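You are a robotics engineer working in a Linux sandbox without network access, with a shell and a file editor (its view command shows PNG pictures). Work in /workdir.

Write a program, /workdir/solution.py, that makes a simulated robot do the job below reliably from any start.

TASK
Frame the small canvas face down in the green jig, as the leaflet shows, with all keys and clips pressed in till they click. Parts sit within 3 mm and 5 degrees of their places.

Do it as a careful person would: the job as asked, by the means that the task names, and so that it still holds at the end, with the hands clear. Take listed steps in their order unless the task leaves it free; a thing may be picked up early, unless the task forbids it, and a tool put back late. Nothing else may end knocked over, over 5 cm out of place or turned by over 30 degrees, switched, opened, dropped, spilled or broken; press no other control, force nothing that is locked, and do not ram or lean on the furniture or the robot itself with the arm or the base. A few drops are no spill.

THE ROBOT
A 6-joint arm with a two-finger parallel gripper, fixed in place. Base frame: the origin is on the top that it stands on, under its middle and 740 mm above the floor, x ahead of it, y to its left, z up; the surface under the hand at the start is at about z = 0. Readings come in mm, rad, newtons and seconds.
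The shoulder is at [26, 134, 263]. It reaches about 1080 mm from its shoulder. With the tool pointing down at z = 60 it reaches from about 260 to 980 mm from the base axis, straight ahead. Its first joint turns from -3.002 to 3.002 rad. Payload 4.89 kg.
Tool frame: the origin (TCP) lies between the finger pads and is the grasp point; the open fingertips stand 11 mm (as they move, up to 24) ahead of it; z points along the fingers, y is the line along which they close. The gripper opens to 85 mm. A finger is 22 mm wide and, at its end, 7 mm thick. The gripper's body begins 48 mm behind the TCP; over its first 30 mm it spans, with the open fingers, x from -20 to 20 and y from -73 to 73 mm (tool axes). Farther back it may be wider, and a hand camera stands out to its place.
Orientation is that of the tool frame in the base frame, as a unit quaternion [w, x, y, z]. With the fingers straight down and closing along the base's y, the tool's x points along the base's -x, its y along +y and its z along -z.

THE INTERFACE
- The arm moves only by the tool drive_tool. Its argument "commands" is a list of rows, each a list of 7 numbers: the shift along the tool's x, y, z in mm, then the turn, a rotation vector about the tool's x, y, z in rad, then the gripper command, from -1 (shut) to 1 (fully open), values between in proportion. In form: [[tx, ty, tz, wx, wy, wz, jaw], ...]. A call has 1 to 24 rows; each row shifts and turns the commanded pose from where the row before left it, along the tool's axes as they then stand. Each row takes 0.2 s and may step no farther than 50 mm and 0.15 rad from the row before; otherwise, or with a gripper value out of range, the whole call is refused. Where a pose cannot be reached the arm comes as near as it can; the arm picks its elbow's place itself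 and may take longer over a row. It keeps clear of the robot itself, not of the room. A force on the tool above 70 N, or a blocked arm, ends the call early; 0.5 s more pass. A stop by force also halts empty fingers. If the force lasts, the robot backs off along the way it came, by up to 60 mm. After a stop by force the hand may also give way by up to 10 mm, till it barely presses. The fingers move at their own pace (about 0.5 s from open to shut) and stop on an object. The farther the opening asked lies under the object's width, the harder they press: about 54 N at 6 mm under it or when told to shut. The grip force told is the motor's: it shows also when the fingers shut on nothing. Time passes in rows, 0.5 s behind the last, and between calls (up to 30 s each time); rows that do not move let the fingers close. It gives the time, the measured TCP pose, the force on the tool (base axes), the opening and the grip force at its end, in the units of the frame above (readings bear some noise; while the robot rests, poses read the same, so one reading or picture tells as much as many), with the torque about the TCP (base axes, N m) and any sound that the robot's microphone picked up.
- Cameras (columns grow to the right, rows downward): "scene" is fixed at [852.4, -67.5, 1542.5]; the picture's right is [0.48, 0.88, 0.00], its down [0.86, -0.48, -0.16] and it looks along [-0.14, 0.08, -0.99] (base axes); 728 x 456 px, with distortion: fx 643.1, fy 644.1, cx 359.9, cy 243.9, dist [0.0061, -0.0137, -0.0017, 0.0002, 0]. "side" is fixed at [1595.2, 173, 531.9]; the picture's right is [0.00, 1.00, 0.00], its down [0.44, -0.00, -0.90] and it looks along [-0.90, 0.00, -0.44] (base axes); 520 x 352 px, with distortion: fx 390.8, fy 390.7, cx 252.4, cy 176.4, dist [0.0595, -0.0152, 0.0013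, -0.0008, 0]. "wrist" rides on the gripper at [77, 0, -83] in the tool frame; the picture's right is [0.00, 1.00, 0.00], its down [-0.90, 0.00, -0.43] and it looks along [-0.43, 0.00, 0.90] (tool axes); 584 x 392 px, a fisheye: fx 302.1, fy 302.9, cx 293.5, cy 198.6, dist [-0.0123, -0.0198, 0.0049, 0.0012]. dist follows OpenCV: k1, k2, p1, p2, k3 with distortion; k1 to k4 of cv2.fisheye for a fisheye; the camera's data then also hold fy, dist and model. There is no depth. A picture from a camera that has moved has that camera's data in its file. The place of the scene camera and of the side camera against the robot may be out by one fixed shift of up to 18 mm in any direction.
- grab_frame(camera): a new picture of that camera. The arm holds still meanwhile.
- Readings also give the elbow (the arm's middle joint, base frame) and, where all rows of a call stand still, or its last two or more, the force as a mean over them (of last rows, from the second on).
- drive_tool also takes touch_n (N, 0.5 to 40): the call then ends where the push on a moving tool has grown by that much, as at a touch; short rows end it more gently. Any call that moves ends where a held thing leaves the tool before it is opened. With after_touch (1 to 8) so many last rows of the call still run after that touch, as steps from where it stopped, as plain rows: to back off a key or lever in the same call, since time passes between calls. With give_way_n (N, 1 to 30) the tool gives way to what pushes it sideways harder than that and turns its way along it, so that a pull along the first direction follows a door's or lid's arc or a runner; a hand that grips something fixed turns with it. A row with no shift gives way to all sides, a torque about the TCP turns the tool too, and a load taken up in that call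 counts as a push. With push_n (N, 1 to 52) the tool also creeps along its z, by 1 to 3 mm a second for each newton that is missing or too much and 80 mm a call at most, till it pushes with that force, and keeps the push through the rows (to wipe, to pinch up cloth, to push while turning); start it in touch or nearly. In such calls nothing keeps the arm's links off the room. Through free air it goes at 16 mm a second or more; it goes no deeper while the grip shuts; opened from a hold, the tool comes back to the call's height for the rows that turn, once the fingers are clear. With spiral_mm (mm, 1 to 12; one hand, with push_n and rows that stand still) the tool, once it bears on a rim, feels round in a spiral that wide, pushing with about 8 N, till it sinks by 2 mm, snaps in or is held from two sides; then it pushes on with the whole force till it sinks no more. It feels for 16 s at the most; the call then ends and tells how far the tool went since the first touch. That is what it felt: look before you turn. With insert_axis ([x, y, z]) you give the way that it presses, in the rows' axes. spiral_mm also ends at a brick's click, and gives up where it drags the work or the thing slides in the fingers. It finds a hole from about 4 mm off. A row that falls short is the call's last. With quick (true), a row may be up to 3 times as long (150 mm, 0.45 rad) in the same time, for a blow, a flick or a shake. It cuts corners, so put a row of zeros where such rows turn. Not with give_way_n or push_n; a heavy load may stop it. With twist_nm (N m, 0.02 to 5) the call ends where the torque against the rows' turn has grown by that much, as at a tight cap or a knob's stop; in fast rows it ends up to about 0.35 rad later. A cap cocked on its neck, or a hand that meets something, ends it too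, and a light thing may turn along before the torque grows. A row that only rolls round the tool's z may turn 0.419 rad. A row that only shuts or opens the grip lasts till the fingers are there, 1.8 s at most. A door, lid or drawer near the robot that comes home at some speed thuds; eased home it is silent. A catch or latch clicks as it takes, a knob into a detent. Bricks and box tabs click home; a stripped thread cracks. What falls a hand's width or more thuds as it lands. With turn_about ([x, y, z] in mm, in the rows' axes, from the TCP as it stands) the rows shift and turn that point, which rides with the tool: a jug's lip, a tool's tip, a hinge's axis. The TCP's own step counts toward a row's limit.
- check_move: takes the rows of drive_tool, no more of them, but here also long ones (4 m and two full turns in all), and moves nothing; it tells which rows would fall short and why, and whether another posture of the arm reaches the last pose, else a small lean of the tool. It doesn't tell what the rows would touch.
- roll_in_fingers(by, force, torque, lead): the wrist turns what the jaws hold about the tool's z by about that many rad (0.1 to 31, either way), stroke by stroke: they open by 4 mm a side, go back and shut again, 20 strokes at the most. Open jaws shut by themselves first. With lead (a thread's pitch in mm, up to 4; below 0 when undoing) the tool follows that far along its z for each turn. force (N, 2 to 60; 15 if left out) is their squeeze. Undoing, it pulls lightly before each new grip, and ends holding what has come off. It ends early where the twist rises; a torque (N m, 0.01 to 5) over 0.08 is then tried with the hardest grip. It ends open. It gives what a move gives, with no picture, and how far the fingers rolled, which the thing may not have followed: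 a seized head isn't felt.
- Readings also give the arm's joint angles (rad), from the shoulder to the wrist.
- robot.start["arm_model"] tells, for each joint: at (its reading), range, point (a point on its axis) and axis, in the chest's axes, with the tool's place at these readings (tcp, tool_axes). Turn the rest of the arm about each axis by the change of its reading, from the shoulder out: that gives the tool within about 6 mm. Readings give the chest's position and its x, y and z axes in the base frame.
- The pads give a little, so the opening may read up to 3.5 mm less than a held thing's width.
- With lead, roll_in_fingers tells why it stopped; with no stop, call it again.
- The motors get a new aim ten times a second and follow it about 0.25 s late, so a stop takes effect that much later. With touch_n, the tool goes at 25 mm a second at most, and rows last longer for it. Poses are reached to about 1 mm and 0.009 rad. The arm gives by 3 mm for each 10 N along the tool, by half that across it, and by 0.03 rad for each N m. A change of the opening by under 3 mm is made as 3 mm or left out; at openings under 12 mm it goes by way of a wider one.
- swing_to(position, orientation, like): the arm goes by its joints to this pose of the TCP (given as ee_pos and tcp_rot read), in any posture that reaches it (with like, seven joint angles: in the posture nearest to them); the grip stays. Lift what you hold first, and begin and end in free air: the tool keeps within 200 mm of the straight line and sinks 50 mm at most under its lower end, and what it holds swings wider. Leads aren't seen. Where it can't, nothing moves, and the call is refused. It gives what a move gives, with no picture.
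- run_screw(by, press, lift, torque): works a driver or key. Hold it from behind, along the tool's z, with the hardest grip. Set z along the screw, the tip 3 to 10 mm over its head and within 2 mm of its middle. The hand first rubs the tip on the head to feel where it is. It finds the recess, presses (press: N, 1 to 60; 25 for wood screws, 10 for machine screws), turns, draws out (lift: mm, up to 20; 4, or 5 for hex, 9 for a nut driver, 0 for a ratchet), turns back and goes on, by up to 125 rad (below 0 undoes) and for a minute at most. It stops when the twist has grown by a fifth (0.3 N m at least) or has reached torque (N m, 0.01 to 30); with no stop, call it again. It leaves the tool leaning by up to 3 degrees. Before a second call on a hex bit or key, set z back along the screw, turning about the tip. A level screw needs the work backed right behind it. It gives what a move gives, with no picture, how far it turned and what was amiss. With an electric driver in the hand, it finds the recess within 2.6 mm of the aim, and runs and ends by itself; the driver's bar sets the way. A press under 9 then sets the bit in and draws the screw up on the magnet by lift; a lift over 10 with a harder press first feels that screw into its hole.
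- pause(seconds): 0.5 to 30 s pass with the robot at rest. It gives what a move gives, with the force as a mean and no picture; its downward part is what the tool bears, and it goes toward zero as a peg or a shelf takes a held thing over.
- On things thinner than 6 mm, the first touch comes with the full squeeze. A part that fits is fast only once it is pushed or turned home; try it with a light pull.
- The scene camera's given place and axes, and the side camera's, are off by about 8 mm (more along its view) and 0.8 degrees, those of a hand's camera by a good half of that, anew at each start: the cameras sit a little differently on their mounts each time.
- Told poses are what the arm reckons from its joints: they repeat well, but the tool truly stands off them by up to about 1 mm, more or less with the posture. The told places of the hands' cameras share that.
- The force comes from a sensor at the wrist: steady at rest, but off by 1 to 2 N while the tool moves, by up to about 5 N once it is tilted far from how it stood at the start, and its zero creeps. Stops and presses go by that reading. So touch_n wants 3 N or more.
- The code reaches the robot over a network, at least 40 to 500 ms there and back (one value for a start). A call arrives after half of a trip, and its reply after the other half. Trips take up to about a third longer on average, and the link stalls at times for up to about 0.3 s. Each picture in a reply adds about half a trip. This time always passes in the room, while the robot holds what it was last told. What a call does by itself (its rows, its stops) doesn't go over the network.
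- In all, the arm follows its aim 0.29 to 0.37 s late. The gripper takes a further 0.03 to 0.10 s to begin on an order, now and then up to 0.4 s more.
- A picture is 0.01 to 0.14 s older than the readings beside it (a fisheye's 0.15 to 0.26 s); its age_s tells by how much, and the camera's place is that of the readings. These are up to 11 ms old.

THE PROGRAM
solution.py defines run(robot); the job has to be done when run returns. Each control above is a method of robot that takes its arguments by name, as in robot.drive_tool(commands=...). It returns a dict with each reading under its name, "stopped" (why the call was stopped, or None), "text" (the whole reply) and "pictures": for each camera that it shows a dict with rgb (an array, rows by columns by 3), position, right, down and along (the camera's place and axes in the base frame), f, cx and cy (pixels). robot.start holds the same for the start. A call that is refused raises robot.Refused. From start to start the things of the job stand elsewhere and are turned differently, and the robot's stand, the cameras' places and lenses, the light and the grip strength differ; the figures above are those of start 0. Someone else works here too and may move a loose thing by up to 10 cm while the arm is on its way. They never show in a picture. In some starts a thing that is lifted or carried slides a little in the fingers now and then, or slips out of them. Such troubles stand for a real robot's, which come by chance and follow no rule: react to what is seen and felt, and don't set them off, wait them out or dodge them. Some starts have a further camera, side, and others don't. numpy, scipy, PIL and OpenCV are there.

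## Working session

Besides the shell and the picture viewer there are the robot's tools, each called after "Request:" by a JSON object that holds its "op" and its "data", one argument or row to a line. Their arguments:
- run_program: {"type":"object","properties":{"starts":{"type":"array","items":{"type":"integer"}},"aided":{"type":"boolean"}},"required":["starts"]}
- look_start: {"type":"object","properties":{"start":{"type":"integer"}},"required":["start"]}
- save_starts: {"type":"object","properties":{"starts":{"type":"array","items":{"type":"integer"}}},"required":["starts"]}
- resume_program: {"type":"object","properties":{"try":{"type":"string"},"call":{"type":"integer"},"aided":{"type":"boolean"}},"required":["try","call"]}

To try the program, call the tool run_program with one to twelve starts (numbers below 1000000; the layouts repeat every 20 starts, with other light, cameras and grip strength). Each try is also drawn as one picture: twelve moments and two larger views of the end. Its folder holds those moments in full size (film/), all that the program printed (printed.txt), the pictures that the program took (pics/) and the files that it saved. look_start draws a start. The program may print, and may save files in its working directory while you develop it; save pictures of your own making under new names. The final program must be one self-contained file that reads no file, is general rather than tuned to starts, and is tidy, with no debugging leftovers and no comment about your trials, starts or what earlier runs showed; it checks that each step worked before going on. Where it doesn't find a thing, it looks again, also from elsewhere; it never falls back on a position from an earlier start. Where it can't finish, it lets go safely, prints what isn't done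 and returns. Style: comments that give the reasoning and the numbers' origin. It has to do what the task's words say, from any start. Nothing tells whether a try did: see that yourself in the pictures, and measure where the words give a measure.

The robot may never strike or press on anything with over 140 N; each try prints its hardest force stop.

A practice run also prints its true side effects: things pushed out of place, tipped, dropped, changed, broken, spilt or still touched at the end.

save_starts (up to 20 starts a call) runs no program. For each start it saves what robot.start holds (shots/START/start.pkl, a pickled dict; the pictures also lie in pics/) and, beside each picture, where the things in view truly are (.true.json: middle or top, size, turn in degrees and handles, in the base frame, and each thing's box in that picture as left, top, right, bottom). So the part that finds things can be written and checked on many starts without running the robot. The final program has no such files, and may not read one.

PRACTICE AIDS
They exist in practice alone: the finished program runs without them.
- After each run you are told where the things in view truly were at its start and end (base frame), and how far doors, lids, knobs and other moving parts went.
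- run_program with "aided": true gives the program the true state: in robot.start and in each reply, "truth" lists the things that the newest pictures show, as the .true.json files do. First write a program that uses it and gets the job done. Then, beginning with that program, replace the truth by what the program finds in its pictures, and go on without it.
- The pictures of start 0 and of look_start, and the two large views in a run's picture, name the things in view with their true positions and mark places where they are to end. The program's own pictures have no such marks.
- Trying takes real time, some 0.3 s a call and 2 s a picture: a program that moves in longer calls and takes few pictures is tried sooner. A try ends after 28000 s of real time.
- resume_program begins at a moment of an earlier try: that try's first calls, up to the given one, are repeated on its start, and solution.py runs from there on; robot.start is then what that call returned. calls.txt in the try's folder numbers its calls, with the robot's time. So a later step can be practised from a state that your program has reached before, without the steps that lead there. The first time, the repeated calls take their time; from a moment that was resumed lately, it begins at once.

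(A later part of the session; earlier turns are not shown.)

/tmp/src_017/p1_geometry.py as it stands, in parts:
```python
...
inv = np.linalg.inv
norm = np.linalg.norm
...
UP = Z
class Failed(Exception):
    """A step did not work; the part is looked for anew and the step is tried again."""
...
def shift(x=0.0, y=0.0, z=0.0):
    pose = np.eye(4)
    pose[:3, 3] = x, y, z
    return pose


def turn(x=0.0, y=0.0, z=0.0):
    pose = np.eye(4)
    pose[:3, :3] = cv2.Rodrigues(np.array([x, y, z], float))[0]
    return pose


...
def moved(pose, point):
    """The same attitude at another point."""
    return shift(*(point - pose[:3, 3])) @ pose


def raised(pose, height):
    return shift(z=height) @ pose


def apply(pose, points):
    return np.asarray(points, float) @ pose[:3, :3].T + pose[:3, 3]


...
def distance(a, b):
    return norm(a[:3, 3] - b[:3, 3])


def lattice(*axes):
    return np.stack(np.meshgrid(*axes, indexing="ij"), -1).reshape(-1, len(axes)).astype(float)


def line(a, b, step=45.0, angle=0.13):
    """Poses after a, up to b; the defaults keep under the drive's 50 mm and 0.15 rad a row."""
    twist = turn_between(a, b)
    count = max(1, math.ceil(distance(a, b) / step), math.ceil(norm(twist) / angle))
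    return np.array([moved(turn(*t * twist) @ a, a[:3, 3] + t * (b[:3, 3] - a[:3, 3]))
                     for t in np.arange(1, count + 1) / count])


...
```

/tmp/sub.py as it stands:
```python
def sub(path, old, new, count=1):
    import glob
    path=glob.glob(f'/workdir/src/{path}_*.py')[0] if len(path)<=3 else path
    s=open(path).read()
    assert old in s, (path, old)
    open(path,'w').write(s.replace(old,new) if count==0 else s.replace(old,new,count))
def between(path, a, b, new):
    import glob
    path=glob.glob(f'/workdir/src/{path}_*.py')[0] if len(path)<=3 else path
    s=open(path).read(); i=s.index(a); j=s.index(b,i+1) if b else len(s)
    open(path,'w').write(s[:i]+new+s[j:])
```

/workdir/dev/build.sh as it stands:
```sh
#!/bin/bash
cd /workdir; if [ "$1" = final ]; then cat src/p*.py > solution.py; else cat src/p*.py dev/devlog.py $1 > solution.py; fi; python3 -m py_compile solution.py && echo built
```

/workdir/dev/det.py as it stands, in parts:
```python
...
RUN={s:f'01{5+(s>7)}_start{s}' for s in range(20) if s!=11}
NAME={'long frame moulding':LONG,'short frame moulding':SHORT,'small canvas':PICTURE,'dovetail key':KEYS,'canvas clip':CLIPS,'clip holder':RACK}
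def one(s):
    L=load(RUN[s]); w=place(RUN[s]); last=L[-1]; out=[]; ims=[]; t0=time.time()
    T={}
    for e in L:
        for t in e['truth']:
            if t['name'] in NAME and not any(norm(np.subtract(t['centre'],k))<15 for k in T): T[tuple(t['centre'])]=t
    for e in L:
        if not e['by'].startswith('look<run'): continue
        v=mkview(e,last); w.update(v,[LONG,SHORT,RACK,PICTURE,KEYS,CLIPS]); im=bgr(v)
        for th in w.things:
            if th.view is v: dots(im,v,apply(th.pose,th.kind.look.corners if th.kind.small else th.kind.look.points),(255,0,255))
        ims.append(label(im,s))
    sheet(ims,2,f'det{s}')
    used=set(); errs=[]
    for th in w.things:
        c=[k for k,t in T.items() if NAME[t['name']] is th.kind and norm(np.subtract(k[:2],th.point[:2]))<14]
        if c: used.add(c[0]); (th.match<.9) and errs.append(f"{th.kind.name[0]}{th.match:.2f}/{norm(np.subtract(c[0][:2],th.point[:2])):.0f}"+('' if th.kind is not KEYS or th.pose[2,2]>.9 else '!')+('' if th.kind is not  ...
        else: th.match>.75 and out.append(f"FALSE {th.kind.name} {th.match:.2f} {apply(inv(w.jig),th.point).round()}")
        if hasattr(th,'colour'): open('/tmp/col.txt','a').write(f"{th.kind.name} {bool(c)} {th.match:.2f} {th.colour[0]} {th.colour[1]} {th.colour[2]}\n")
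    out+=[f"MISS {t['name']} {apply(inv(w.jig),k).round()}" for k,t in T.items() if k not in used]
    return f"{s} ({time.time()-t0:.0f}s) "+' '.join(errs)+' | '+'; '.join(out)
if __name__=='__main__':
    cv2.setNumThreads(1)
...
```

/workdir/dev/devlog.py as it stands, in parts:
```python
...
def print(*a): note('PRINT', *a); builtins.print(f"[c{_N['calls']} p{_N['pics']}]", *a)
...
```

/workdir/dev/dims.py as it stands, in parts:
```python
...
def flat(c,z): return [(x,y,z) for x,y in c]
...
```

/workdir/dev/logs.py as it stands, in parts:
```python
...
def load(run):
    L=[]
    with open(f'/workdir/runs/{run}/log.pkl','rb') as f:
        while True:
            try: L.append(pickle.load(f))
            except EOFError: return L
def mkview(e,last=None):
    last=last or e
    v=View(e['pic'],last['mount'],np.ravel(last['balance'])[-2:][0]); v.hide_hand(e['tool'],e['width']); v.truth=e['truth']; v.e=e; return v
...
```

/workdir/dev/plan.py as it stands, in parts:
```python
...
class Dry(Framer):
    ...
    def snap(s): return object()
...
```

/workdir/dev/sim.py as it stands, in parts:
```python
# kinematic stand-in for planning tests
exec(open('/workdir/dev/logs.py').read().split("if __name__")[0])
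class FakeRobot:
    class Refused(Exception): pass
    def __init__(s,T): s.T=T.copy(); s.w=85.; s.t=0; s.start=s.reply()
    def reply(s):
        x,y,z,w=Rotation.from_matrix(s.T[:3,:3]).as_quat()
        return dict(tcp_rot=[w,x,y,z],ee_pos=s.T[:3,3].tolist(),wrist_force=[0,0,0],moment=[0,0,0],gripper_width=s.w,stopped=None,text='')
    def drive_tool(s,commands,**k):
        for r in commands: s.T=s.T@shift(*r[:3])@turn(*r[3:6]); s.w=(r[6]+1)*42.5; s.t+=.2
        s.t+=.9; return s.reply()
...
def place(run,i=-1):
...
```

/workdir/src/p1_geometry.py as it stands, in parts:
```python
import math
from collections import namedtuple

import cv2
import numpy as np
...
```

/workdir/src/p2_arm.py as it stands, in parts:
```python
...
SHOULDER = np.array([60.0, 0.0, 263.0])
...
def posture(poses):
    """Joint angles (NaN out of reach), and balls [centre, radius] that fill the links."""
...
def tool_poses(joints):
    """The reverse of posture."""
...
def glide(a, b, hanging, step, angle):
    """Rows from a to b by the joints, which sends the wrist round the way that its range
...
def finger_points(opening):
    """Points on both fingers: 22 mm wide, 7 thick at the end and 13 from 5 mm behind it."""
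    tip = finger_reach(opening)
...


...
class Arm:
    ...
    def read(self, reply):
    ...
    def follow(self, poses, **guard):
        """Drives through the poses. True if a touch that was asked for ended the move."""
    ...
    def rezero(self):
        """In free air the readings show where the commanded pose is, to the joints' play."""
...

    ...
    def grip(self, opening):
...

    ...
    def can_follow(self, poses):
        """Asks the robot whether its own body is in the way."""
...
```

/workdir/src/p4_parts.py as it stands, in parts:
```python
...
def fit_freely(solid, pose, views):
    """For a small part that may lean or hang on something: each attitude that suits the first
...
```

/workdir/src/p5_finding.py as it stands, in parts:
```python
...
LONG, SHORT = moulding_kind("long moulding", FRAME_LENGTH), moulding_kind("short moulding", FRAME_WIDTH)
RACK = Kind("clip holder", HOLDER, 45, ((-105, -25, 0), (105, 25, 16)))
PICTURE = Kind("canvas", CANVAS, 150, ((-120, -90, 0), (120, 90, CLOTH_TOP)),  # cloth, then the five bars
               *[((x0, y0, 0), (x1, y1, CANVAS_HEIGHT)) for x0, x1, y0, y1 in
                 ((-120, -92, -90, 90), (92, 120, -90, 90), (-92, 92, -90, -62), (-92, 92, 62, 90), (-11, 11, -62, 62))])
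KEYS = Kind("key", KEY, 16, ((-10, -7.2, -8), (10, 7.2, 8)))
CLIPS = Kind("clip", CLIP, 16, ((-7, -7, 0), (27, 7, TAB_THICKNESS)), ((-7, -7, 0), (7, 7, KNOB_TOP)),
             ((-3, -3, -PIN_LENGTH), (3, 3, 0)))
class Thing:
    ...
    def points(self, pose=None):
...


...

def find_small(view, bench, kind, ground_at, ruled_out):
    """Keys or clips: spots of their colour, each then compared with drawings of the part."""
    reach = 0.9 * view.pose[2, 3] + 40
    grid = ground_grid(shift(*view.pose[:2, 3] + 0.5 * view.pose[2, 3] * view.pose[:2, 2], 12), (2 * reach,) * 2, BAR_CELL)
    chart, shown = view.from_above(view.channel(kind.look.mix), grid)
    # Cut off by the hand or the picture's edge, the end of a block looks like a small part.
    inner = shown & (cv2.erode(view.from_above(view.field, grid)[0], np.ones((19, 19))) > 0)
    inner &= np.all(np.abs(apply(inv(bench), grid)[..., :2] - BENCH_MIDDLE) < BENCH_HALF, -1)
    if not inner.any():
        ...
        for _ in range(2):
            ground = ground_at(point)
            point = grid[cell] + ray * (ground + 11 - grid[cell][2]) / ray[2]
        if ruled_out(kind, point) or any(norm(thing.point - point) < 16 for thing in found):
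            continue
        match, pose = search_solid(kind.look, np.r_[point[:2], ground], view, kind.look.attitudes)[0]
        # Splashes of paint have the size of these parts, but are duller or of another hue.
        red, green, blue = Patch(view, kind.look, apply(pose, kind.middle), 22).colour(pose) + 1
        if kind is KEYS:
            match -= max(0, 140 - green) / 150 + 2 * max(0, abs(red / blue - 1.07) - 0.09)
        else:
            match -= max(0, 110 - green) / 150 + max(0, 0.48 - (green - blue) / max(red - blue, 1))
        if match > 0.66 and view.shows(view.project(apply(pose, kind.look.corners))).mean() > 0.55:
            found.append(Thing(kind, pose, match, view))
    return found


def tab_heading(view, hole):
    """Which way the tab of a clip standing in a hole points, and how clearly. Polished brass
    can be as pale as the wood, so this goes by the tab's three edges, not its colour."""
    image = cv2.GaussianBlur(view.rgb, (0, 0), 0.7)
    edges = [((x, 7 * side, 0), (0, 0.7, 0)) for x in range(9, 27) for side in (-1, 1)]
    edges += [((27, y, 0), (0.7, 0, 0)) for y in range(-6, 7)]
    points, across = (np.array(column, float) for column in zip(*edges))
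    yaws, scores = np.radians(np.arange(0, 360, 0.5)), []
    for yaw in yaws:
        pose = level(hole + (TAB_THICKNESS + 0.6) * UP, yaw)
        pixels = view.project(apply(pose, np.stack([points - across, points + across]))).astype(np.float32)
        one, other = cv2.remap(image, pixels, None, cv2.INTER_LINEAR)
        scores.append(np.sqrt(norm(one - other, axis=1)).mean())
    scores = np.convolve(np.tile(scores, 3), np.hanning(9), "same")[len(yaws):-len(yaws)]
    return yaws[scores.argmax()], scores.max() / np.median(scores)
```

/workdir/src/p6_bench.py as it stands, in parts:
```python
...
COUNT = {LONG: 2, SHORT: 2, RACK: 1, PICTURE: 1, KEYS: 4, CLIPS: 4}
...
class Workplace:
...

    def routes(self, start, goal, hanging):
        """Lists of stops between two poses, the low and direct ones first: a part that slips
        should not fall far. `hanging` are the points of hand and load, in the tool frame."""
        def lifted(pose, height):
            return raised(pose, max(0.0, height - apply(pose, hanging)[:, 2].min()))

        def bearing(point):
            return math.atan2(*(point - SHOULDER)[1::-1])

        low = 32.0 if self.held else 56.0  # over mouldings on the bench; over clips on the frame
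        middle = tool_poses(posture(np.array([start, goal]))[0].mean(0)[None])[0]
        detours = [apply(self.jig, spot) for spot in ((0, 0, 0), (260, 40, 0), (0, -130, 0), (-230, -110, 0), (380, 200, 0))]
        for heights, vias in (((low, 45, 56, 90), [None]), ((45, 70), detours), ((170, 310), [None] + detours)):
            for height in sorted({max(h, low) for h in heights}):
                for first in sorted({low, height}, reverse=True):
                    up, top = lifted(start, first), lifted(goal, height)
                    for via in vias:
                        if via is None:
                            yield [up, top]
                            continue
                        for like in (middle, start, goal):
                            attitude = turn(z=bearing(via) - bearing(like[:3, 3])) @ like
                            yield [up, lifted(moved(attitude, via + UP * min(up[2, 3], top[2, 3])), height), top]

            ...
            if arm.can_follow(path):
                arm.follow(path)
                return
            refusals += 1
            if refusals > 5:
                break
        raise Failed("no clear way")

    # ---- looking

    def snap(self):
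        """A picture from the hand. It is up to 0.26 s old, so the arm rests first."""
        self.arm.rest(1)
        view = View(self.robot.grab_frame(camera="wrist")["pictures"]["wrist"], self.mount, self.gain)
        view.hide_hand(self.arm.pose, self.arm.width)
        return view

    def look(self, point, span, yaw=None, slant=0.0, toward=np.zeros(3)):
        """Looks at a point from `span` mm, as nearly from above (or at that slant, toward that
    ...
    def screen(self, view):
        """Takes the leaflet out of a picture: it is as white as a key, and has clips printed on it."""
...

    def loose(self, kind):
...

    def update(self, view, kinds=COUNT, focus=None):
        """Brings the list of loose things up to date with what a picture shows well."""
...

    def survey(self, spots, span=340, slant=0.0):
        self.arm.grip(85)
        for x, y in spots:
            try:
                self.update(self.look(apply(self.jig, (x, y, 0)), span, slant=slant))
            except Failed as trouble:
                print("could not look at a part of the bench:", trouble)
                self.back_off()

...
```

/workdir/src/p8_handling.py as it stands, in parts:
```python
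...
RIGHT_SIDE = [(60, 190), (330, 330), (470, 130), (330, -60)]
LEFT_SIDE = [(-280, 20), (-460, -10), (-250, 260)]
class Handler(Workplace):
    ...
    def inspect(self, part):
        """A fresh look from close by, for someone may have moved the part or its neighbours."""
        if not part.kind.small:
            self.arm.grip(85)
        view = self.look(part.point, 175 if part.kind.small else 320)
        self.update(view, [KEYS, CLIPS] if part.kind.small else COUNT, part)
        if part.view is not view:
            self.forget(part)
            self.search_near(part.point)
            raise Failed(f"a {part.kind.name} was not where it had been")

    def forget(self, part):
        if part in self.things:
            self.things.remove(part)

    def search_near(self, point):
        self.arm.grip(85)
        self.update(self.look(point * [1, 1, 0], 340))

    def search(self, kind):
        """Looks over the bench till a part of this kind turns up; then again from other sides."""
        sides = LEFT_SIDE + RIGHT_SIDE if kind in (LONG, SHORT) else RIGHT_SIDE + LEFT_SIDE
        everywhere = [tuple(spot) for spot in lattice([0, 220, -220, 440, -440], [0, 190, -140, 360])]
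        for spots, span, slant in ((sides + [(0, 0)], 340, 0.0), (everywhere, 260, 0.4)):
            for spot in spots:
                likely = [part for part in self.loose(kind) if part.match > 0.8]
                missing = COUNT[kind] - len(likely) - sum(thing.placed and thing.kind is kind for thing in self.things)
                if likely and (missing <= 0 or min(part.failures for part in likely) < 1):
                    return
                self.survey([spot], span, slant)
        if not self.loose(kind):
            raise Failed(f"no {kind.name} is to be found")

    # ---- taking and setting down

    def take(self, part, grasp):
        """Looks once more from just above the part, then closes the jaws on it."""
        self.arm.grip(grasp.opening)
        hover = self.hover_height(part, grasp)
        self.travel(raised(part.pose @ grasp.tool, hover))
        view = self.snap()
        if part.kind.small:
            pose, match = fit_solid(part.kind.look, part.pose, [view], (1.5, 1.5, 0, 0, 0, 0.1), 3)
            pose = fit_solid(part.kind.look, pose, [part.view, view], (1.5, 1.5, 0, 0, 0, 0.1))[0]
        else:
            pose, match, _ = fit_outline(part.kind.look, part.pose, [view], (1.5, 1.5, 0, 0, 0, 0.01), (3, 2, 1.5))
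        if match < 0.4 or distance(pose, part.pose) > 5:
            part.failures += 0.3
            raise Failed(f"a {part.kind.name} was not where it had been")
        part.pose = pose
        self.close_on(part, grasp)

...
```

View /workdir/view/a.jpg

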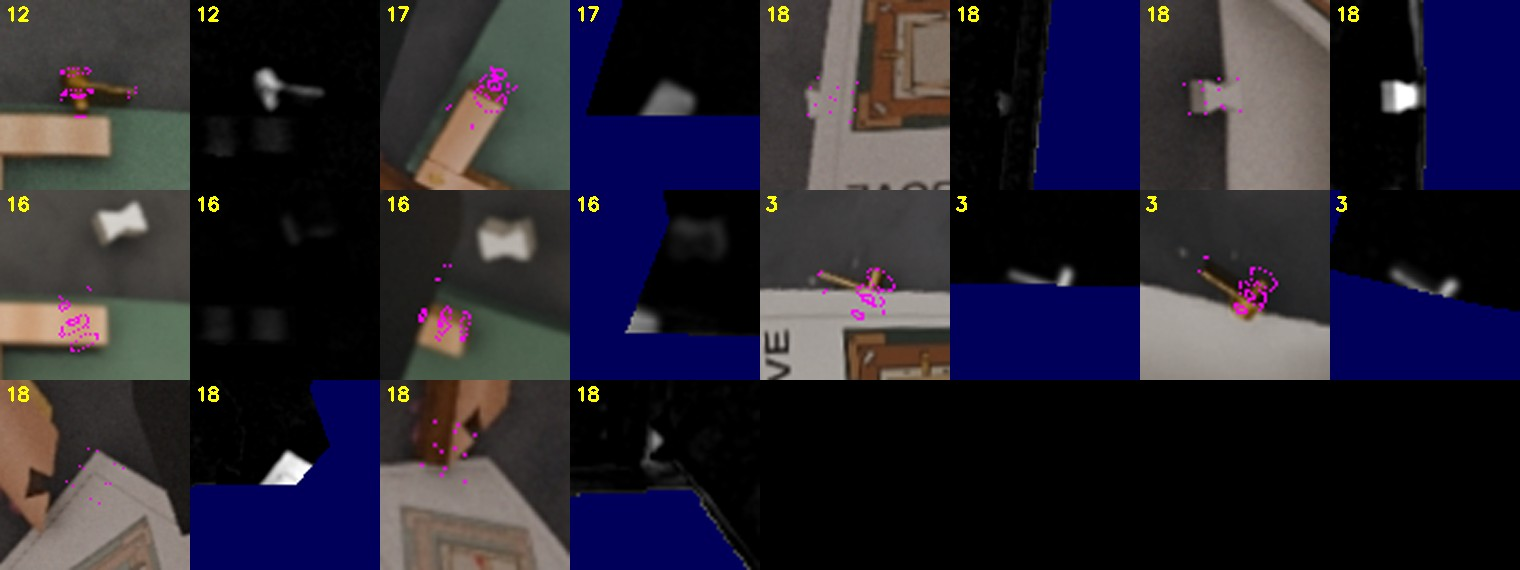

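```bash
cd /workdir; export OMP_NUM_THREADS=1 OPENBLAS_NUM_THREADS=1; cat > /tmp/d8.py <<'EOF'
exec(open('dev/det.py').read().rsplit("if __name__",1)[0])
src=open('src/p5_finding.py').read(); i=src.index('def find_small'); j=src.index('def tab_heading')
code=src[i:j].replace("        if kind is KEYS:\n","        STAT.append((kind.name,match,red,green,blue,apply(pose,kind.middle),norm((point-view.pose[:3,3])[:2])/view.pose[2,3]))\n        if kind is KEYS:\n")
exec(code)
def one(s):
    global STAT
    STAT=[]
    L=load(RUN[s]); w=place(RUN[s]); last=L[-1]
    T=[t for e in L for t in e['truth']]
    for e in L:
        if not e['by'].startswith('look<run'): continue
        v=mkview(e,last); w.update(v,[LONG,SHORT,RACK,PICTURE,KEYS,CLIPS])
    return [(s,n,m,r,g,b,any(NAME.get(t['name']) is not None and NAME[t['name']].name==n and norm(np.subtract(t['centre'],p)[:2])<14 for t in T),apply(inv(w.jig),p).round(),o) for n,m,r,g,b,p,o in STAT]
if __name__=='__main__':
    cv2.setNumThreads(1)
    with Pool(2) as p: R=sum(p.map(one,list(RUN)),[])
    pickle.dump(R,open('/tmp/stat.pkl','wb'))
    for n in('clip','key'):
        A=np.array([r[2:6] for r in R if r[1]==n and r[6]]); print(n,len(A)); 
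        for nm,x in(('m',A[:,0]),('g',A[:,2]),('r/b',A[:,1]/A[:,3]),('hue',(A[:,2]-A[:,3])/np.maximum(A[:,1]-A[:,3],1))): print(' ',nm,np.percentile(x,[0,2,10,50,90,98,100]).round(2))
        for r in R:
            if r[1]==n and not r[6] and r[2]>.66: print('   F',r[0],f"m{r[2]:.2f} rgb {r[3]:.0f} {r[4]:.0f} {r[5]:.0f} hue {(r[4]-r[5])/max(r[3]-r[5],1):.2f}",r[7])
EOF
python3 /tmp/d8.py | head -90
```

```text
clip 141
  m [0.66 0.82 0.92 0.96 0.98 0.98 0.99]
  g [ 57.01  85.67 112.12 130.24 155.27 169.97 177.23]
  r/b [1.32 1.44 1.61 1.86 2.37 2.67 3.59]
  hue [0.49 0.5  0.53 0.57 0.6  0.63 0.89]
   F 0 m0.81 rgb 112 97 65 hue 0.69 [213. 442.  17.]
   F 3 m0.84 rgb 109 93 65 hue 0.64 [213. 444.  17.]
   F 4 m0.82 rgb 120 96 60 hue 0.59 [214. 443.  17.]
   F 5 m0.71 rgb 161 68 57 hue 0.10 [-348.  142.    8.]
   F 6 m0.88 rgb 178 167 154 hue 0.56 [ 363. -167.   11.]
   F 6 m0.71 rgb 137 50 38 hue 0.12 [-350.  140.   16.]
   F 7 m0.83 rgb 184 161 141 hue 0.46 [ 339. -118.   11.]
   F 7 m0.70 rgb 160 59 49 hue 0.09 [-350.  140.   16.]
   F 8 m0.83 rgb 106 90 63 hue 0.63 [214. 444.  17.]
   F 9 m0.82 rgb 99 81 48 hue 0.65 [215. 442.  17.]
   F 9 m0.76 rgb 142 51 42 hue 0.09 [-346.  141.    8.]
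   F 10 m0.88 rgb 167 132 71 hue 0.64 [202. 446.   7.]
   F 10 m0.75 rgb 156 57 48 hue 0.08 [-347.  141.    8.]
   F 13 m0.78 rgb 148 58 50 hue 0.08 [-347.  142.    8.]
   F 15 m0.83 rgb 99 83 61 hue 0.57 [220. 437.   7.]
   F 17 m0.94 rgb 171 134 106 hue 0.43 [-117.  137.   28.]
   F 17 m0.81 rgb 106 85 49 hue 0.63 [217. 444.  17.]
   F 17 m0.68 rgb 165 138 121 hue 0.38 [-167.   89.   33.]
key 134
  m [0.77 0.92 0.96 0.98 0.98 0.99 0.99]
  g [137.14 142.47 150.08 182.93 205.64 217.44 219.34]
  r/b [0.99 0.99 1.03 1.06 1.1  1.12 1.14]
  hue [-5.28 -4.73  0.35  0.52  0.75  0.92  1.16]
   F 0 m0.77 rgb 135 147 163 hue -16.25 [159. 253.   8.]
   F 0 m0.66 rgb 211 176 145 hue 0.47 [269. 193.   8.]
   F 0 m0.69 rgb 209 176 143 hue 0.49 [267. 170.   8.]
   F 0 m0.68 rgb 122 120 116 hue 0.68 [307. 393.   8.]
   F 0 m0.92 rgb 98 113 133 hue -20.90 [172. 246.   8.]
   F 1 m0.75 rgb 130 135 143 hue -8.02 [159. 252.   8.]
   F 2 m0.73 rgb 149 152 160 hue -8.10 [159. 252.   8.]
   F 2 m0.83 rgb 209 168 133 hue 0.46 [-172.  103.    7.]
   F 2 m0.80 rgb 113 124 143 hue -19.02 [171. 259.   8.]
   F 2 m0.79 rgb 201 163 131 hue 0.46 [ 178. -106.   32.]
   F 4 m0.73 rgb 142 141 146 hue -4.87 [159. 252.   8.]
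   F 4 m0.84 rgb 95 102 119 hue -16.88 [172. 244.   8.]
   F 4 m0.67 rgb 132 122 114 hue 0.44 [305. 393.   8.]
   F 5 m0.75 rgb 120 125 132 hue -6.10 [159. 251.   8.]
   F 5 m0.82 rgb 88 100 116 hue -16.37 [171. 258.   8.]
   F 5 m0.85 rgb 87 98 114 hue -15.48 [172. 245.   8.]
   F 6 m0.74 rgb 124 124 126 hue -1.58 [158. 251.   8.]
   F 7 m0.71 rgb 98 106 123 hue -17.22 [158. 249.   8.]
   F 7 m0.97 rgb 172 166 162 hue 0.41 [398.  80.  26.]
   F 7 m0.76 rgb 70 72 79 hue -7.03 [171. 240.   8.]
   F 8 m0.74 rgb 122 125 131 hue -5.72 [159. 253.   8.]
   F 8 m0.68 rgb 87 96 110 hue -13.79 [172. 246.   8.]
   F 8 m0.69 rgb 107 103 97 hue 0.55 [305. 395.   8.]
   F 9 m0.74 rgb 128 131 138 hue -6.43 [160. 252.   8.]
   F 10 m0.70 rgb 212 173 144 hue 0.43 [266. 170.   8.]
   F 10 m0.79 rgb 202 162 130 hue 0.45 [-173.   98.   32.]
   F 12 m0.71 rgb 77 91 115 hue -23.82 [159. 251.   8.]
   F 12 m0.84 rgb 182 149 118 hue 0.48 [-148.  129.   29.]
   F 13 m0.68 rgb 130 123 118 hue 0.40 [292. 400.   8.]
   F 13 m0.71 rgb 117 110 105 hue 0.40 [306. 393.   8.]
   F 14 m0.74 rgb 165 133 111 hue 0.40 [-206.  160.    8.]
   F 15 m0.75 rgb 114 114 119 hue -5.55 [159. 253.   8.]
   F 15 m0.69 rgb 141 125 105 hue 0.54 [212. -63.   8.]
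   F 15 m0.85 rgb 94 99 113 hue -13.23 [171. 258.   8.]
   F 15 m0.85 rgb 85 90 103 hue -12.84 [173. 244.   8.]
   F 15 m0.72 rgb 102 95 91 hue 0.38 [307. 394.   8.]
   F 16 m0.71 rgb 141 135 127 hue 0.54 [292. 402.   8.]
   F 17 m0.71 rgb 112 116 134 hue -18.16 [162. 250.   8.]
   F 17 m0.67 rgb 66 70 81 hue -11.66 [180. 244.  10.]
   F 17 m0.97 rgb 166 141 127 hue 0.36 [-167.  -83.   29.]
   F 18 m0.97 rgb 146 134 128 hue 0.33 [-229.  192.    7.]
   F 19 m0.66 rgb 125 113 103 hue 0.44 [291. 401.   8.]
   F 19 m0.77 rgb 118 112 111 hue 0.16 [158. 252.   8.]
   F 19 m0.68 rgb 164 138 120 hue 0.40 [267. 170.   8.]
   F 19 m0.74 rgb 119 106 97 hue 0.44 [307. 393.   8.]
```

```bash
cd /workdir; export OMP_NUM_THREADS=1 OPENBLAS_NUM_THREADS=1; cat > /tmp/e5.py <<'EOF'
exec(open('/tmp/sub.py').read())
sub('p1','import math\nfrom collections import namedtuple\n','import math\nfrom collections import namedtuple\nfrom functools import lru_cache\n')
between('p6','    def routes(self','    # ---- looking','''    def routes(self, start, goal, hanging, room):
        """Lists of stops between two poses, the low and direct ones first: a part that slips
        should not fall far. `hanging` are the points of hand and load, in the tool frame."""
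        def lifted(pose, height):
            return raised(pose, max(0.0, height - apply(pose, hanging)[:, 2].min()))

        def bearing(point):
            return math.atan2(*(point - SHOULDER)[1::-1])

        @lru_cache(None)
        def over(end, height):
            """The stop over an end; where straight up is tight, the hand backs out along its
            fingers. If the end itself is tight, the way out may be as tight."""
            pose = (start, goal)[end]
            least = min(room([pose], 0), 0) - 0.5
            stops = (lifted(pose @ shift(z=-back), height) for back in (0, 40, 80))
            tight = None
            for stop in (stop for stop in stops if room(line(pose, stop, 15.0), 0) >= least):
                if room([stop], 5) >= 0:
                    return stop
                tight = stop if tight is None else tight
            return tight

        low = 32.0 if self.held else 56.0  # over mouldings on the bench; over clips on the frame
        middle = tool_poses(posture(np.array([start, goal]))[0].mean(0)[None])[0]
        detours = [apply(self.jig, spot) for spot in ((0, 0, 0), (260, 40, 0), (0, -130, 0), (-230, -110, 0), (380, 200, 0))]
        for heights, vias in (((low, 45, 56, 90), [None]), ((45, 70), detours), ((170, 310), [None] + detours)):
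            for height in sorted({max(h, low) for h in heights}):
                for first, last in dict.fromkeys([(height, height), (low, height), (height, low)]):
                    up, top = over(0, first), over(1, last)
                    for via in vias if up is not None and top is not None else ():
                        if via is None:
                            yield [up, top]
                            continue
                        for like in (middle, start, goal):
                            attitude = turn(z=bearing(via) - bearing(like[:3, 3])) @ like
                            yield [up, lifted(moved(attitude, via + UP * min(up[2, 3], top[2, 3])), height), top]

    def travel(self, goal):
        """Goes to a pose in free air by a way on which nothing is touched."""
        arm = self.arm
        arm.rezero()
        opening, boxes = max(arm.width, 0.0), self.boxes()
        load = self.held.points(inv(self.grasp)) if self.held else np.zeros((0, 3))
        hanging = np.vstack([finger_points(opening), load])
        step, angle = (30.0, 0.1) if self.held else (45.0, 0.13)

        def room(poses, spare):
            return self.room(poses, opening, boxes, spare, load).min()

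        refusals = 0
        for stops in self.routes(arm.aim, goal, hanging, room):
            if not np.isfinite(posture(np.array(stops))[0]).all():
                continue
            # The arm lags 0.3 s and cuts corners, so it halts for a row at each.
            across = [pose for a, b in zip(stops, stops[1:]) for pose in (*glide(a, b, hanging, step, angle), b)]
            if room(across, 5) < min(0.0, room(stops[:1], 5) - 0.5, max(room(stops[-1:], 5) - 0.5, -4)):
                continue
            path = [*line(arm.aim, stops[0], 20.0), stops[0]] * int(distance(arm.aim, stops[0]) > 0.5) + across
            path += [stops[-1], *line(stops[-1], goal, 15.0)] * int(distance(stops[-1], goal) > 0.5)
            if arm.can_follow(path):
                arm.follow(path)
                return
            refusals += 1
            if refusals > 5:
                break
        raise Failed("no clear way")

''')
sub('p6','''    def survey(self, spots, span=340, slant=0.0):
        self.arm.grip(85)
        for x, y in spots:
            try:
                self.update(self.look(apply(self.jig, (x, y, 0)), span, slant=slant))
''','''    def survey(self, spots, span=340, **how):
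        self.arm.grip(85)
        for x, y in spots:
            try:
                self.update(self.look(apply(self.jig, (x, y, 0)), span, **how))
''')
between('p8','    def search(self','    # ---- taking and','''    def search(self, kind):
        """Looks over the bench till a part of this kind turns up: from above, then under the
        leaflet's edges, then from nearer and aslant."""
        sides = LEFT_SIDE + RIGHT_SIDE if kind in (LONG, SHORT) else RIGHT_SIDE + LEFT_SIDE
        looks = [(spot, {}) for spot in sides + [(0, 0)]]
        for edge, inward in (((220, 110, 0), -X), ((-220, 110, 0), X), ((0, -10, 0), Y), ((0, 210, 0), -Y)):
            looks.append((apply(inv(self.jig) @ self.leaflet, edge)[:2],
                          dict(span=240, slant=0.4, toward=self.leaflet[:3, :3] @ inward)))
        looks += [(spot, dict(span=260, slant=0.3)) for spot in lattice([0, 220, -220, 440, -440], [0, 190, -140, 360])]
        for spot, how in looks:
            likely = [part for part in self.loose(kind) if part.match > 0.8]
            missing = COUNT[kind] - len(likely) - sum(thing.placed and thing.kind is kind for thing in self.things)
            untried = [part for part in self.loose(kind) if part.failures < 1]
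            if untried or likely and missing <= 0:
                return
            self.survey([spot], **how)
        if not self.loose(kind):
            raise Failed(f"no {kind.name} is to be found")

''')
sub('p8','''            raise Failed(f"a {part.kind.name} was not where it had been")

    def forget''','''            raise Failed(f"a {part.kind.name} was not where it had been")
        if part.kind.small and (part.match < 0.9 or part.failures >= 1):
            self.size_up(part)

    def size_up(self, part):
        """A second look, from the side: it shows how a small part leans or hangs on something,
        and that a splash of paint is flat. After each failure another side is taken."""
        side = turn(z=2.4 * part.failures)[:3, :3] @ self.leaflet[:3, 1]
        view = self.screen(self.look(part.point, 150, slant=0.6, toward=0.4 * side))
        pose, match = fit_freely(part.kind.look, part.pose, [part.view, view])
        if match < 0.78:
            part.failures += 1
            part.match = min(part.match, match)
            raise Failed(f"what seemed to be a {part.kind.name} does not look like one")
        part.pose, part.match = pose, match

    def forget''')
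sub('p8','''        view = self.snap()
        if part.kind.small:''','''        view = self.screen(self.snap())
        if part.kind.small:''')
sub('p5','match -= max(0, 110 - green) / 150 + max(0, 0.48 - (green - blue) / max(red - blue, 1))','match -= max(0, 110 - green) / 300 + 2 * max(0, 0.48 - (green - blue) / max(red - blue, 1))')
sub('p5','if match > 0.66 and','if match > 0.64 and')
EOF
python3 /tmp/e5.py; dev/build.sh; timeout 560 python3 dev/plan.py | cut -c1-700
```

```text
built
== 0 cpu 36 robot 839 calls 387: LEAF [([-57.0, 248.0], 3), ([-50.0, 245.0], -6)] [cl 1.21 0 aside [221. 268.] [341. 330.] [lo 1.22 0 [lo 1.12 0 [sh 1.22 0 [sh 0.94 15 [ke 0.95 0 [ke 0.95 0 [ke 0.95 0 LEAF [([-50.0, 245.0], -6), ([70.0, 260.0], 0)] [cl 1.19 0 aside [341. 330.] [361. 270.] [ke R0.42 45 aside [527. 231.] [340. 100.] [ke 0.92 0 [ca 0.73 15 [cl 0.77 15 turn [cl 0.77 15 turn [cl 0.77 15 turn [cl 1.30 0 aside [186. 206.] [196. 209.] [cl 0.77 15 LEAF [([70.0, 260.0], 0), ([-57.0, 248.0], 3)]
== 1 cpu 18 robot 720 calls 350: [lo 1.22 0 [lo 1.04 0 [sh 1.22 0 [sh 1.22 0 [ke 0.95 0 [ke 0.95 0 [ke 0.86 0 LEAF [([0.0, 272.0], 0), ([30.0, 272.0], 0)] [ke 0.53 45 aside [525. 201.] [380. 260.] [ke 0.92 0 [ca 1.22 0 [cl 0.77 15 turn [cl 0.73 15 turn [cl 0.71 15 turn [cl 0.40 45 aside [555.  39.] [304. -69.] [cl 0.77 15 LEAF [([30.0, 272.0], 0), ([0.0, 272.0], 0)]
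== 2 cpu 33 robot 826 calls 387: LEAF [([-75.0, 214.0], 10), ([-5.0, 245.0], -6)] [cl 1.30 0 aside [223. 264.] [329. 255.] [lo 1.22 0 [lo 0.94 15 [sh 1.22 0 [sh 1.04 0 [ke 0.95 0 [ke 0.95 0 [ke 0.95 0 [ke 0.83 0 [ca 0.75 15 [cl 0.77 15 turn [cl 0.86 15 aside [323. 352.] [328. 266.] [cl 0.77 15 turn LEAF [([-5.0, 245.0], -6), ([40.0, 245.0], -6)] [cl R0.46 30 aside [512. 229.] [410. 262.] [cl 0.77 15 turn [cl 1.21 0 aside [205. 161.] [232.  95.] [cl 0.77 15 LEAF [([40.0, 245.0], -6), ([-75.0, 214.0], 10)]
== 3 cpu 21 robot 860 calls 402: LEAF [([-48.0, 224.0], 3), ([-65.0, 230.0], -6)] [lo 1.22 0 [lo 0.94 15 [sh 1.22 0 [sh 1.04 0 [ke 0.95 0 [ke 0.74 0 [ke R0.77 0 aside [ 66. 165.] [200. 200.] [ke 0.92 0 LEAF [([-65.0, 230.0], -6), ([-50.0, 245.0], -6)] [cl R0.25 30 aside [169. 315.] [233. 233.] [ke R0.46 45 aside [540. 151.] [380. 260.] [ke 0.92 0 [ca 1.22 0 [cl 0.77 15 turn [cl 1.30 0 aside [233. 233.] [233. 247.] [cl 0.77 15 turn [cl 0.94 0 aside [388. 332.] [313. 327.] [cl 0.77 15 turn [cl 0.65 30 aside [547.  22.] [370.  60.] [cl 0.77 15 LEAF [([-50.0, 245.0], -6), ([-48.0, 224.0], 3)]
== 4 cpu 31 robot 810 calls 379: LEAF [([-86.0, 249.0], -4), ([-50.0, 245.0], -6)] [cl R0.49 30 aside [186. 332.] [236. 249.] [lo 1.22 0 [lo 1.04 0 [sh 1.22 0 [sh 0.94 15 [ke 0.95 0 [ke 0.54 45 aside [431.  86.] [260.  80.] [ke 0.92 0 LEAF [([-50.0, 245.0], -6), ([-5.0, 245.0], -6)] [ke 0.84 45 aside [512. 102.] [380. 260.] [ke 0.92 0 [ke 1.22 30 aside [263. 395.] [340. 300.] [ke 0.76 0 [ca 0.96 0 [cl 0.77 15 turn [cl 0.77 15 turn [cl 0.77 15 turn [cl 0.77 15 LEAF [([-5.0, 245.0], -6), ([-86.0, 249.0], -4)]
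== 5 cpu 19 robot 743 calls 359: [lo 1.22 0 [lo 1.22 0 [sh 1.22 0 [sh 0.94 15 [ke 0.95 0 [ke 0.95 0 [ke 0.89 0 [ke 0.64 15 [ca 0.95 0 [cl 0.77 15 turn [cl 1.21 0 aside [230. 242.] [192. 226.] [cl 0.77 15 turn [cl R0.73 0 aside [274. 310.] [345. 311.] [cl 0.77 15 turn LEAF [([0.0, 272.0], 0), ([40.0, 275.0], 0)] [cl R0.42 45 aside [522. 239.] [389. 256.] [cl 0.77 15 LEAF [([40.0, 275.0], 0), ([0.0, 272.0], 0)]
== 6 cpu 20 robot 641 calls 324: [lo 1.04 0 [lo 1.04 0 [sh 1.22 0 [sh 1.22 0 [ke 0.95 0 [ke 0.95 0 [ke 0.95 0 [ke 0.95 0 [ca 1.04 0 aside [416. -85.] [400. 320.] [ca 1.19 0 [cl 0.77 15 turn [cl 0.77 15 turn [cl 0.77 15 turn [cl R0.15 45 aside [465. 105.] [370.  37.] [cl 0.74 15
== 7 cpu 20 robot 606 calls 299: [lo 1.22 0 [lo 1.22 0 [sh 1.22 0 [sh 1.04 0 [ke 0.95 0 [ke 0.95 0 [ke 0.53 15 [ke R0.35 30 aside [432. 136.] [380. 120.] [ke 0.79 0 [ca 1.04 0 aside [409. -55.] [360. -60.] [ca 1.03 0 [cl 0.77 15 turn [cl 0.77 15 turn [cl 0.68 15 turntrying again: a clip cannot be taken where it lies
~~~~~~~~~~^^
  File "/workdir/src/p9_job.py", line 351, in assemble
    self.persist(self.next_part, TRIES)
    ~~~~~~~~~~~~^^^^^^^^^^^^^^^^^^^^^^^
  File "/workdir/src/p9_job.py", line 334, in persist
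    return step()
  File "/workdir/src/p9_job.py", line 344, in next_part
    self.fill(seat)
    ~~~~~~~~~^^^^^^
  File "/workdir/src/p9_job.py", line 296, in fill
    goal = self.fetch(seat)
  File "/workdir/src/p9_job.py", line 113, in fetch
    self.inspect(part)
    ~~~~~~~~~~~~^^^^^^
  File "/workdir/src/p8_handling.py", line 111, in inspect
    self.size_up(part)
    ~~~~~~~~~~~~^^^^^^
  File "/workdir/src/p8_handling.py", line 117, in size_up
    view = self.screen(self.look(part.point, 150, slant=0.6, toward=0.4 * side))
  File "/workdir/src/p6_bench.py", line 192, in screen
    view.hide_sheet(box)
    ^^^^^^^^^^^^^^^
AttributeError: 'object' object has no attribute 'hide_sheet'


== 8 cpu 29 robot 846 calls 387: LEAF [([-87.0, 209.0], 4), ([-12.0, 224.0], 4)] [ke 1.73 0 aside [168. 216.] [260. 260.] [lo 1.22 0 [lo 1.22 0 [sh 1.22 0 [sh 0.94 15 [ke 0.92 0 [ke 0.78 0 [ke 0.50 15 LEAF [([-12.0, 224.0], 4), ([10.0, 245.0], -6)] [ke 1.12 45 aside [517. 132.] [340. 100.] [ke 0.92 0 [ca 0.49 15 [cl 0.77 15 turn [cl 0.77 15 turn [cl 0.86 15 aside [270. 327.] [333. 268.] [cl 0.77 15 turn [cl 1.10 0 aside [377. 320.] [334.  92.] [cl 0.77 15 LEAF [([10.0, 245.0], -6), ([-87.0, 209.0], 4)]
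== 9 cpu 20 robot 772 calls 374: [lo 1.22 0 [lo 1.20 0 [sh 1.22 0 [sh 1.22 0 [ke 0.95 0 LEAF [([-59.0, 241.0], 7), ([-50.0, 260.0], 0)] [cl R0.73 0 aside [-29. 173.] [  9. 204.] [ke 0.95 0 [ke 0.50 15 [ke R0.47 45 aside [465.  55.] [300.  60.] [ke 0.92 0 [ca 1.04 0 aside [ 372. -119.] [-300.  -80.] [ca 1.19 0 [cl 0.77 15 turn [cl 0.77 15 turn [cl 0.77 15 turn [cl 0.86 15 aside [274. 372.] [273. 347.] [cl 0.77 15 LEAF [([-50.0, 260.0], 0), ([-59.0, 241.0], 7)]
== 10 cpu 10 robot 698 calls 331: [lo 1.22 0 [lo 0.81 15 [sh 1.04 0 [sh 0.94 15 [ke 0.95 0 [ke 0.95 0 [ke 0.95 0 [ke 0.95 0 [ca 1.22 0 [cl 0.77 15 turn [cl 0.77 15 turn [cl 0.65 30 aside [546. 120.] [369. 105.] [cl 0.77 15 turn [cl 0.86 15 aside [461. 248.] [390. 259.] [cl 0.77 15
== 12 cpu 13 robot 731 calls 363: [lo 1.22 0 [lo 0.94 15 [sh 1.22 0 [sh 1.22 0 [ke 0.95 0 [ke 0.95 0 [ke 0.95 0 [ke 0.75 0 [ca 1.06 0 [cl 0.77 15 turn [cl 1.21 0 aside [ 35. 224.] [ 36. 209.] [cl 0.77 15 turn LEAF [([11.0, 262.0], 1), ([25.0, 275.0], 0)] [cl 0.44 45 aside [496. 296.] [388. 286.] [cl 0.77 15 turn [cl 0.74 0 aside [177.  75.] [231.  77.] [cl 0.77 15 turn LEAF [([25.0, 275.0], 0), ([11.0, 262.0], 1)]
== 13 cpu 25 robot 816 calls 384: [lo 1.22 0 [lo 1.22 0 [sh 1.22 0 [sh 1.22 0 [ke 0.95 0 [ke 0.83 0 LEAF [([-0.0, 218.0], 1), ([-5.0, 245.0], -6)] [cl R0.47 0 aside [121. 165.] [350. 259.] [ke R0.31 45 aside [532.   6.] [-40. 200.] [ke 0.92 0 [ke 1.12 45 aside [496.  97.] [-40. 200.] [ke 0.92 0 [ca 1.22 0 [cl 0.77 15 turn [cl 0.77 15 turn [cl 1.21 0 aside [417. 362.] [347. 267.] [cl 0.77 15 turn [cl 1.19 0 aside [164. 162.] [233.  93.] [cl 0.77 15 LEAF [([-5.0, 245.0], -6), ([-0.0, 218.0], 1)]
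== 14 cpu 10 robot 695 calls 331: [lo 1.22 0 [lo 1.11 0 [sh 1.22 0 [sh 1.04 0 [ke 0.95 0 [ke 0.95 0 [ke 0.83 0 [ke 0.83 0 [ca 0.73 15 [cl 0.77 15 turn [cl 0.77 15 turn [cl 1.30 0 aside [293.  88.] [278.  90.] [cl 0.77 15 turn [cl 1.30 0 aside [352. 254.] [312. 266.] [cl 0.77 15
== 15 cpu 32 robot 878 calls 406: LEAF [([-65.0, 260.0], 0), ([-35.0, 260.0], 0)] [lo 1.22 0 [lo 1.22 0 [sh 1.22 0 [sh 1.22 0 [ke 0.95 0 [ke 0.83 0 LEAF [([-35.0, 260.0], 0), ([-20.0, 260.0], 0)] [ke 0.56 15 LEAF [([-20.0, 260.0], 0), ([10.0, 245.0], -6)] [cl 0.86 15 aside [311. 333.] [360. 270.] [ke 0.94 45 aside [528. 130.] [340. 100.] [ke 0.92 0 [ca 1.22 0 [cl 0.77 15 turn [cl 1.21 0 aside [153. 180.] [245.  91.] [cl 0.77 15 turn [cl 1.30 0 aside [360. 270.] [365. 271.] [cl 0.77 15 turn [cl 1.21 0 aside [ 73. 212.] [-11. 205.] [cl 0.77 15 LEAF [([10.0, 245.0], -6), ([-65.0, 260.0], 0)]
== 16 cpu 21 robot 722 calls 351: [lo 1.22 0 [lo 1.04 0 [sh 1.22 0 [sh 1.04 0 [ke 0.95 0 [ke 0.95 0 LEAF [([6.0, 262.0], 0), ([51.0, 262.0], 0)] [cl 1.30 0 aside [275. 301.] [323. 271.] [ke 0.53 15 [ke 0.98 45 aside [535. 218.] [420. 260.] [ke 0.92 0 [ca 1.22 0 [cl 1.25 22 [cl 0.77 15 turn [cl 0.77 15 turn [cl 1.30 0 aside [323. 271.] [383. 271.] [cl 0.77 15 LEAF [([51.0, 262.0], 0), ([6.0, 262.0], 0)]
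== 17 cpu 57 robot 894 calls 415: LEAF [([-50.0, 244.0], -3), ([-50.0, 245.0], -6)] [lo 1.22 0 [lo 0.81 15 [sh 1.22 0 [sh 1.04 0 [ke 0.95 0 [ke 0.83 0 LEAF [([-50.0, 245.0], -6), ([-5.0, 245.0], -6)] [ke 0.94 58 aside [505. 132.] [340. 100.] [ke 0.92 0 LEAF [([-5.0, 245.0], -6), ([55.0, 245.0], -6)] [cl 1.30 0 aside [275. 258.] [372. 253.] [ke R0.40 45 aside [562. 123.] [340. 100.] [ke 0.92 0 [ca 0.96 0 [cl 0.77 15 turn [cl 1.21 0 aside [440.  79.] [349.  83.] [cl 0.77 15 turn [cl 1.30 0 aside [372. 253.] [332.  93.] [cl 0.77 15 turn [cl 1.30 0 aside [436. 267.] [331.  95.] [cl 0.77 15 LEAF [([55.0, 245.0], -6), ([-50.0, 244.0], -3)]
== 18 cpu 35 robot 933 calls 416: LEAF [([-45.0, 213.0], 2), ([-5.0, 245.0], -6)] [ke R0.21 45 aside [174. 282.] [320. 260.] [ke R0.37 15 aside [ 98. 161.] [360. 300.] [ke 1.14 15 aside [244. 296.] [380. 360.] [lo 1.22 0 [lo 1.22 0 [sh 1.22 0 [sh 1.04 0 [ke 0.95 0 [ke 0.92 0 [ke 0.90 0 [ke 0.92 0 [ca 1.11 0 [cl 0.77 15 turn LEAF [([-5.0, 245.0], -6), ([40.0, 245.0], -6)] [cl R0.42 45 aside [551.  65.] [394.  72.] [cl 0.77 15 turn [cl R0.49 30 aside [553.  -5.] [403.  71.] [cl 0.77 15 turn [cl 0.86 15 aside [486. 285.] [369. 265.] [cl 0.77 15 LEAF [([40.0, 245.0], -6), ([-45.0, 213.0], 2)]
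== 19 cpu 10 robot 660 calls 317: [lo 1.22 0 [lo 1.04 0 [sh 1.22 0 [sh 0.94 15 [ke 0.95 0 [ke 0.95 0 [ke 0.88 0 [ke 0.68 0 [ca 0.73 15 [cl 0.77 15 turn [cl 0.77 15 turn [cl 0.77 15 turn [cl 1.30 0 aside [ 228. -100.] [250. -97.] [cl 0.77 15
```

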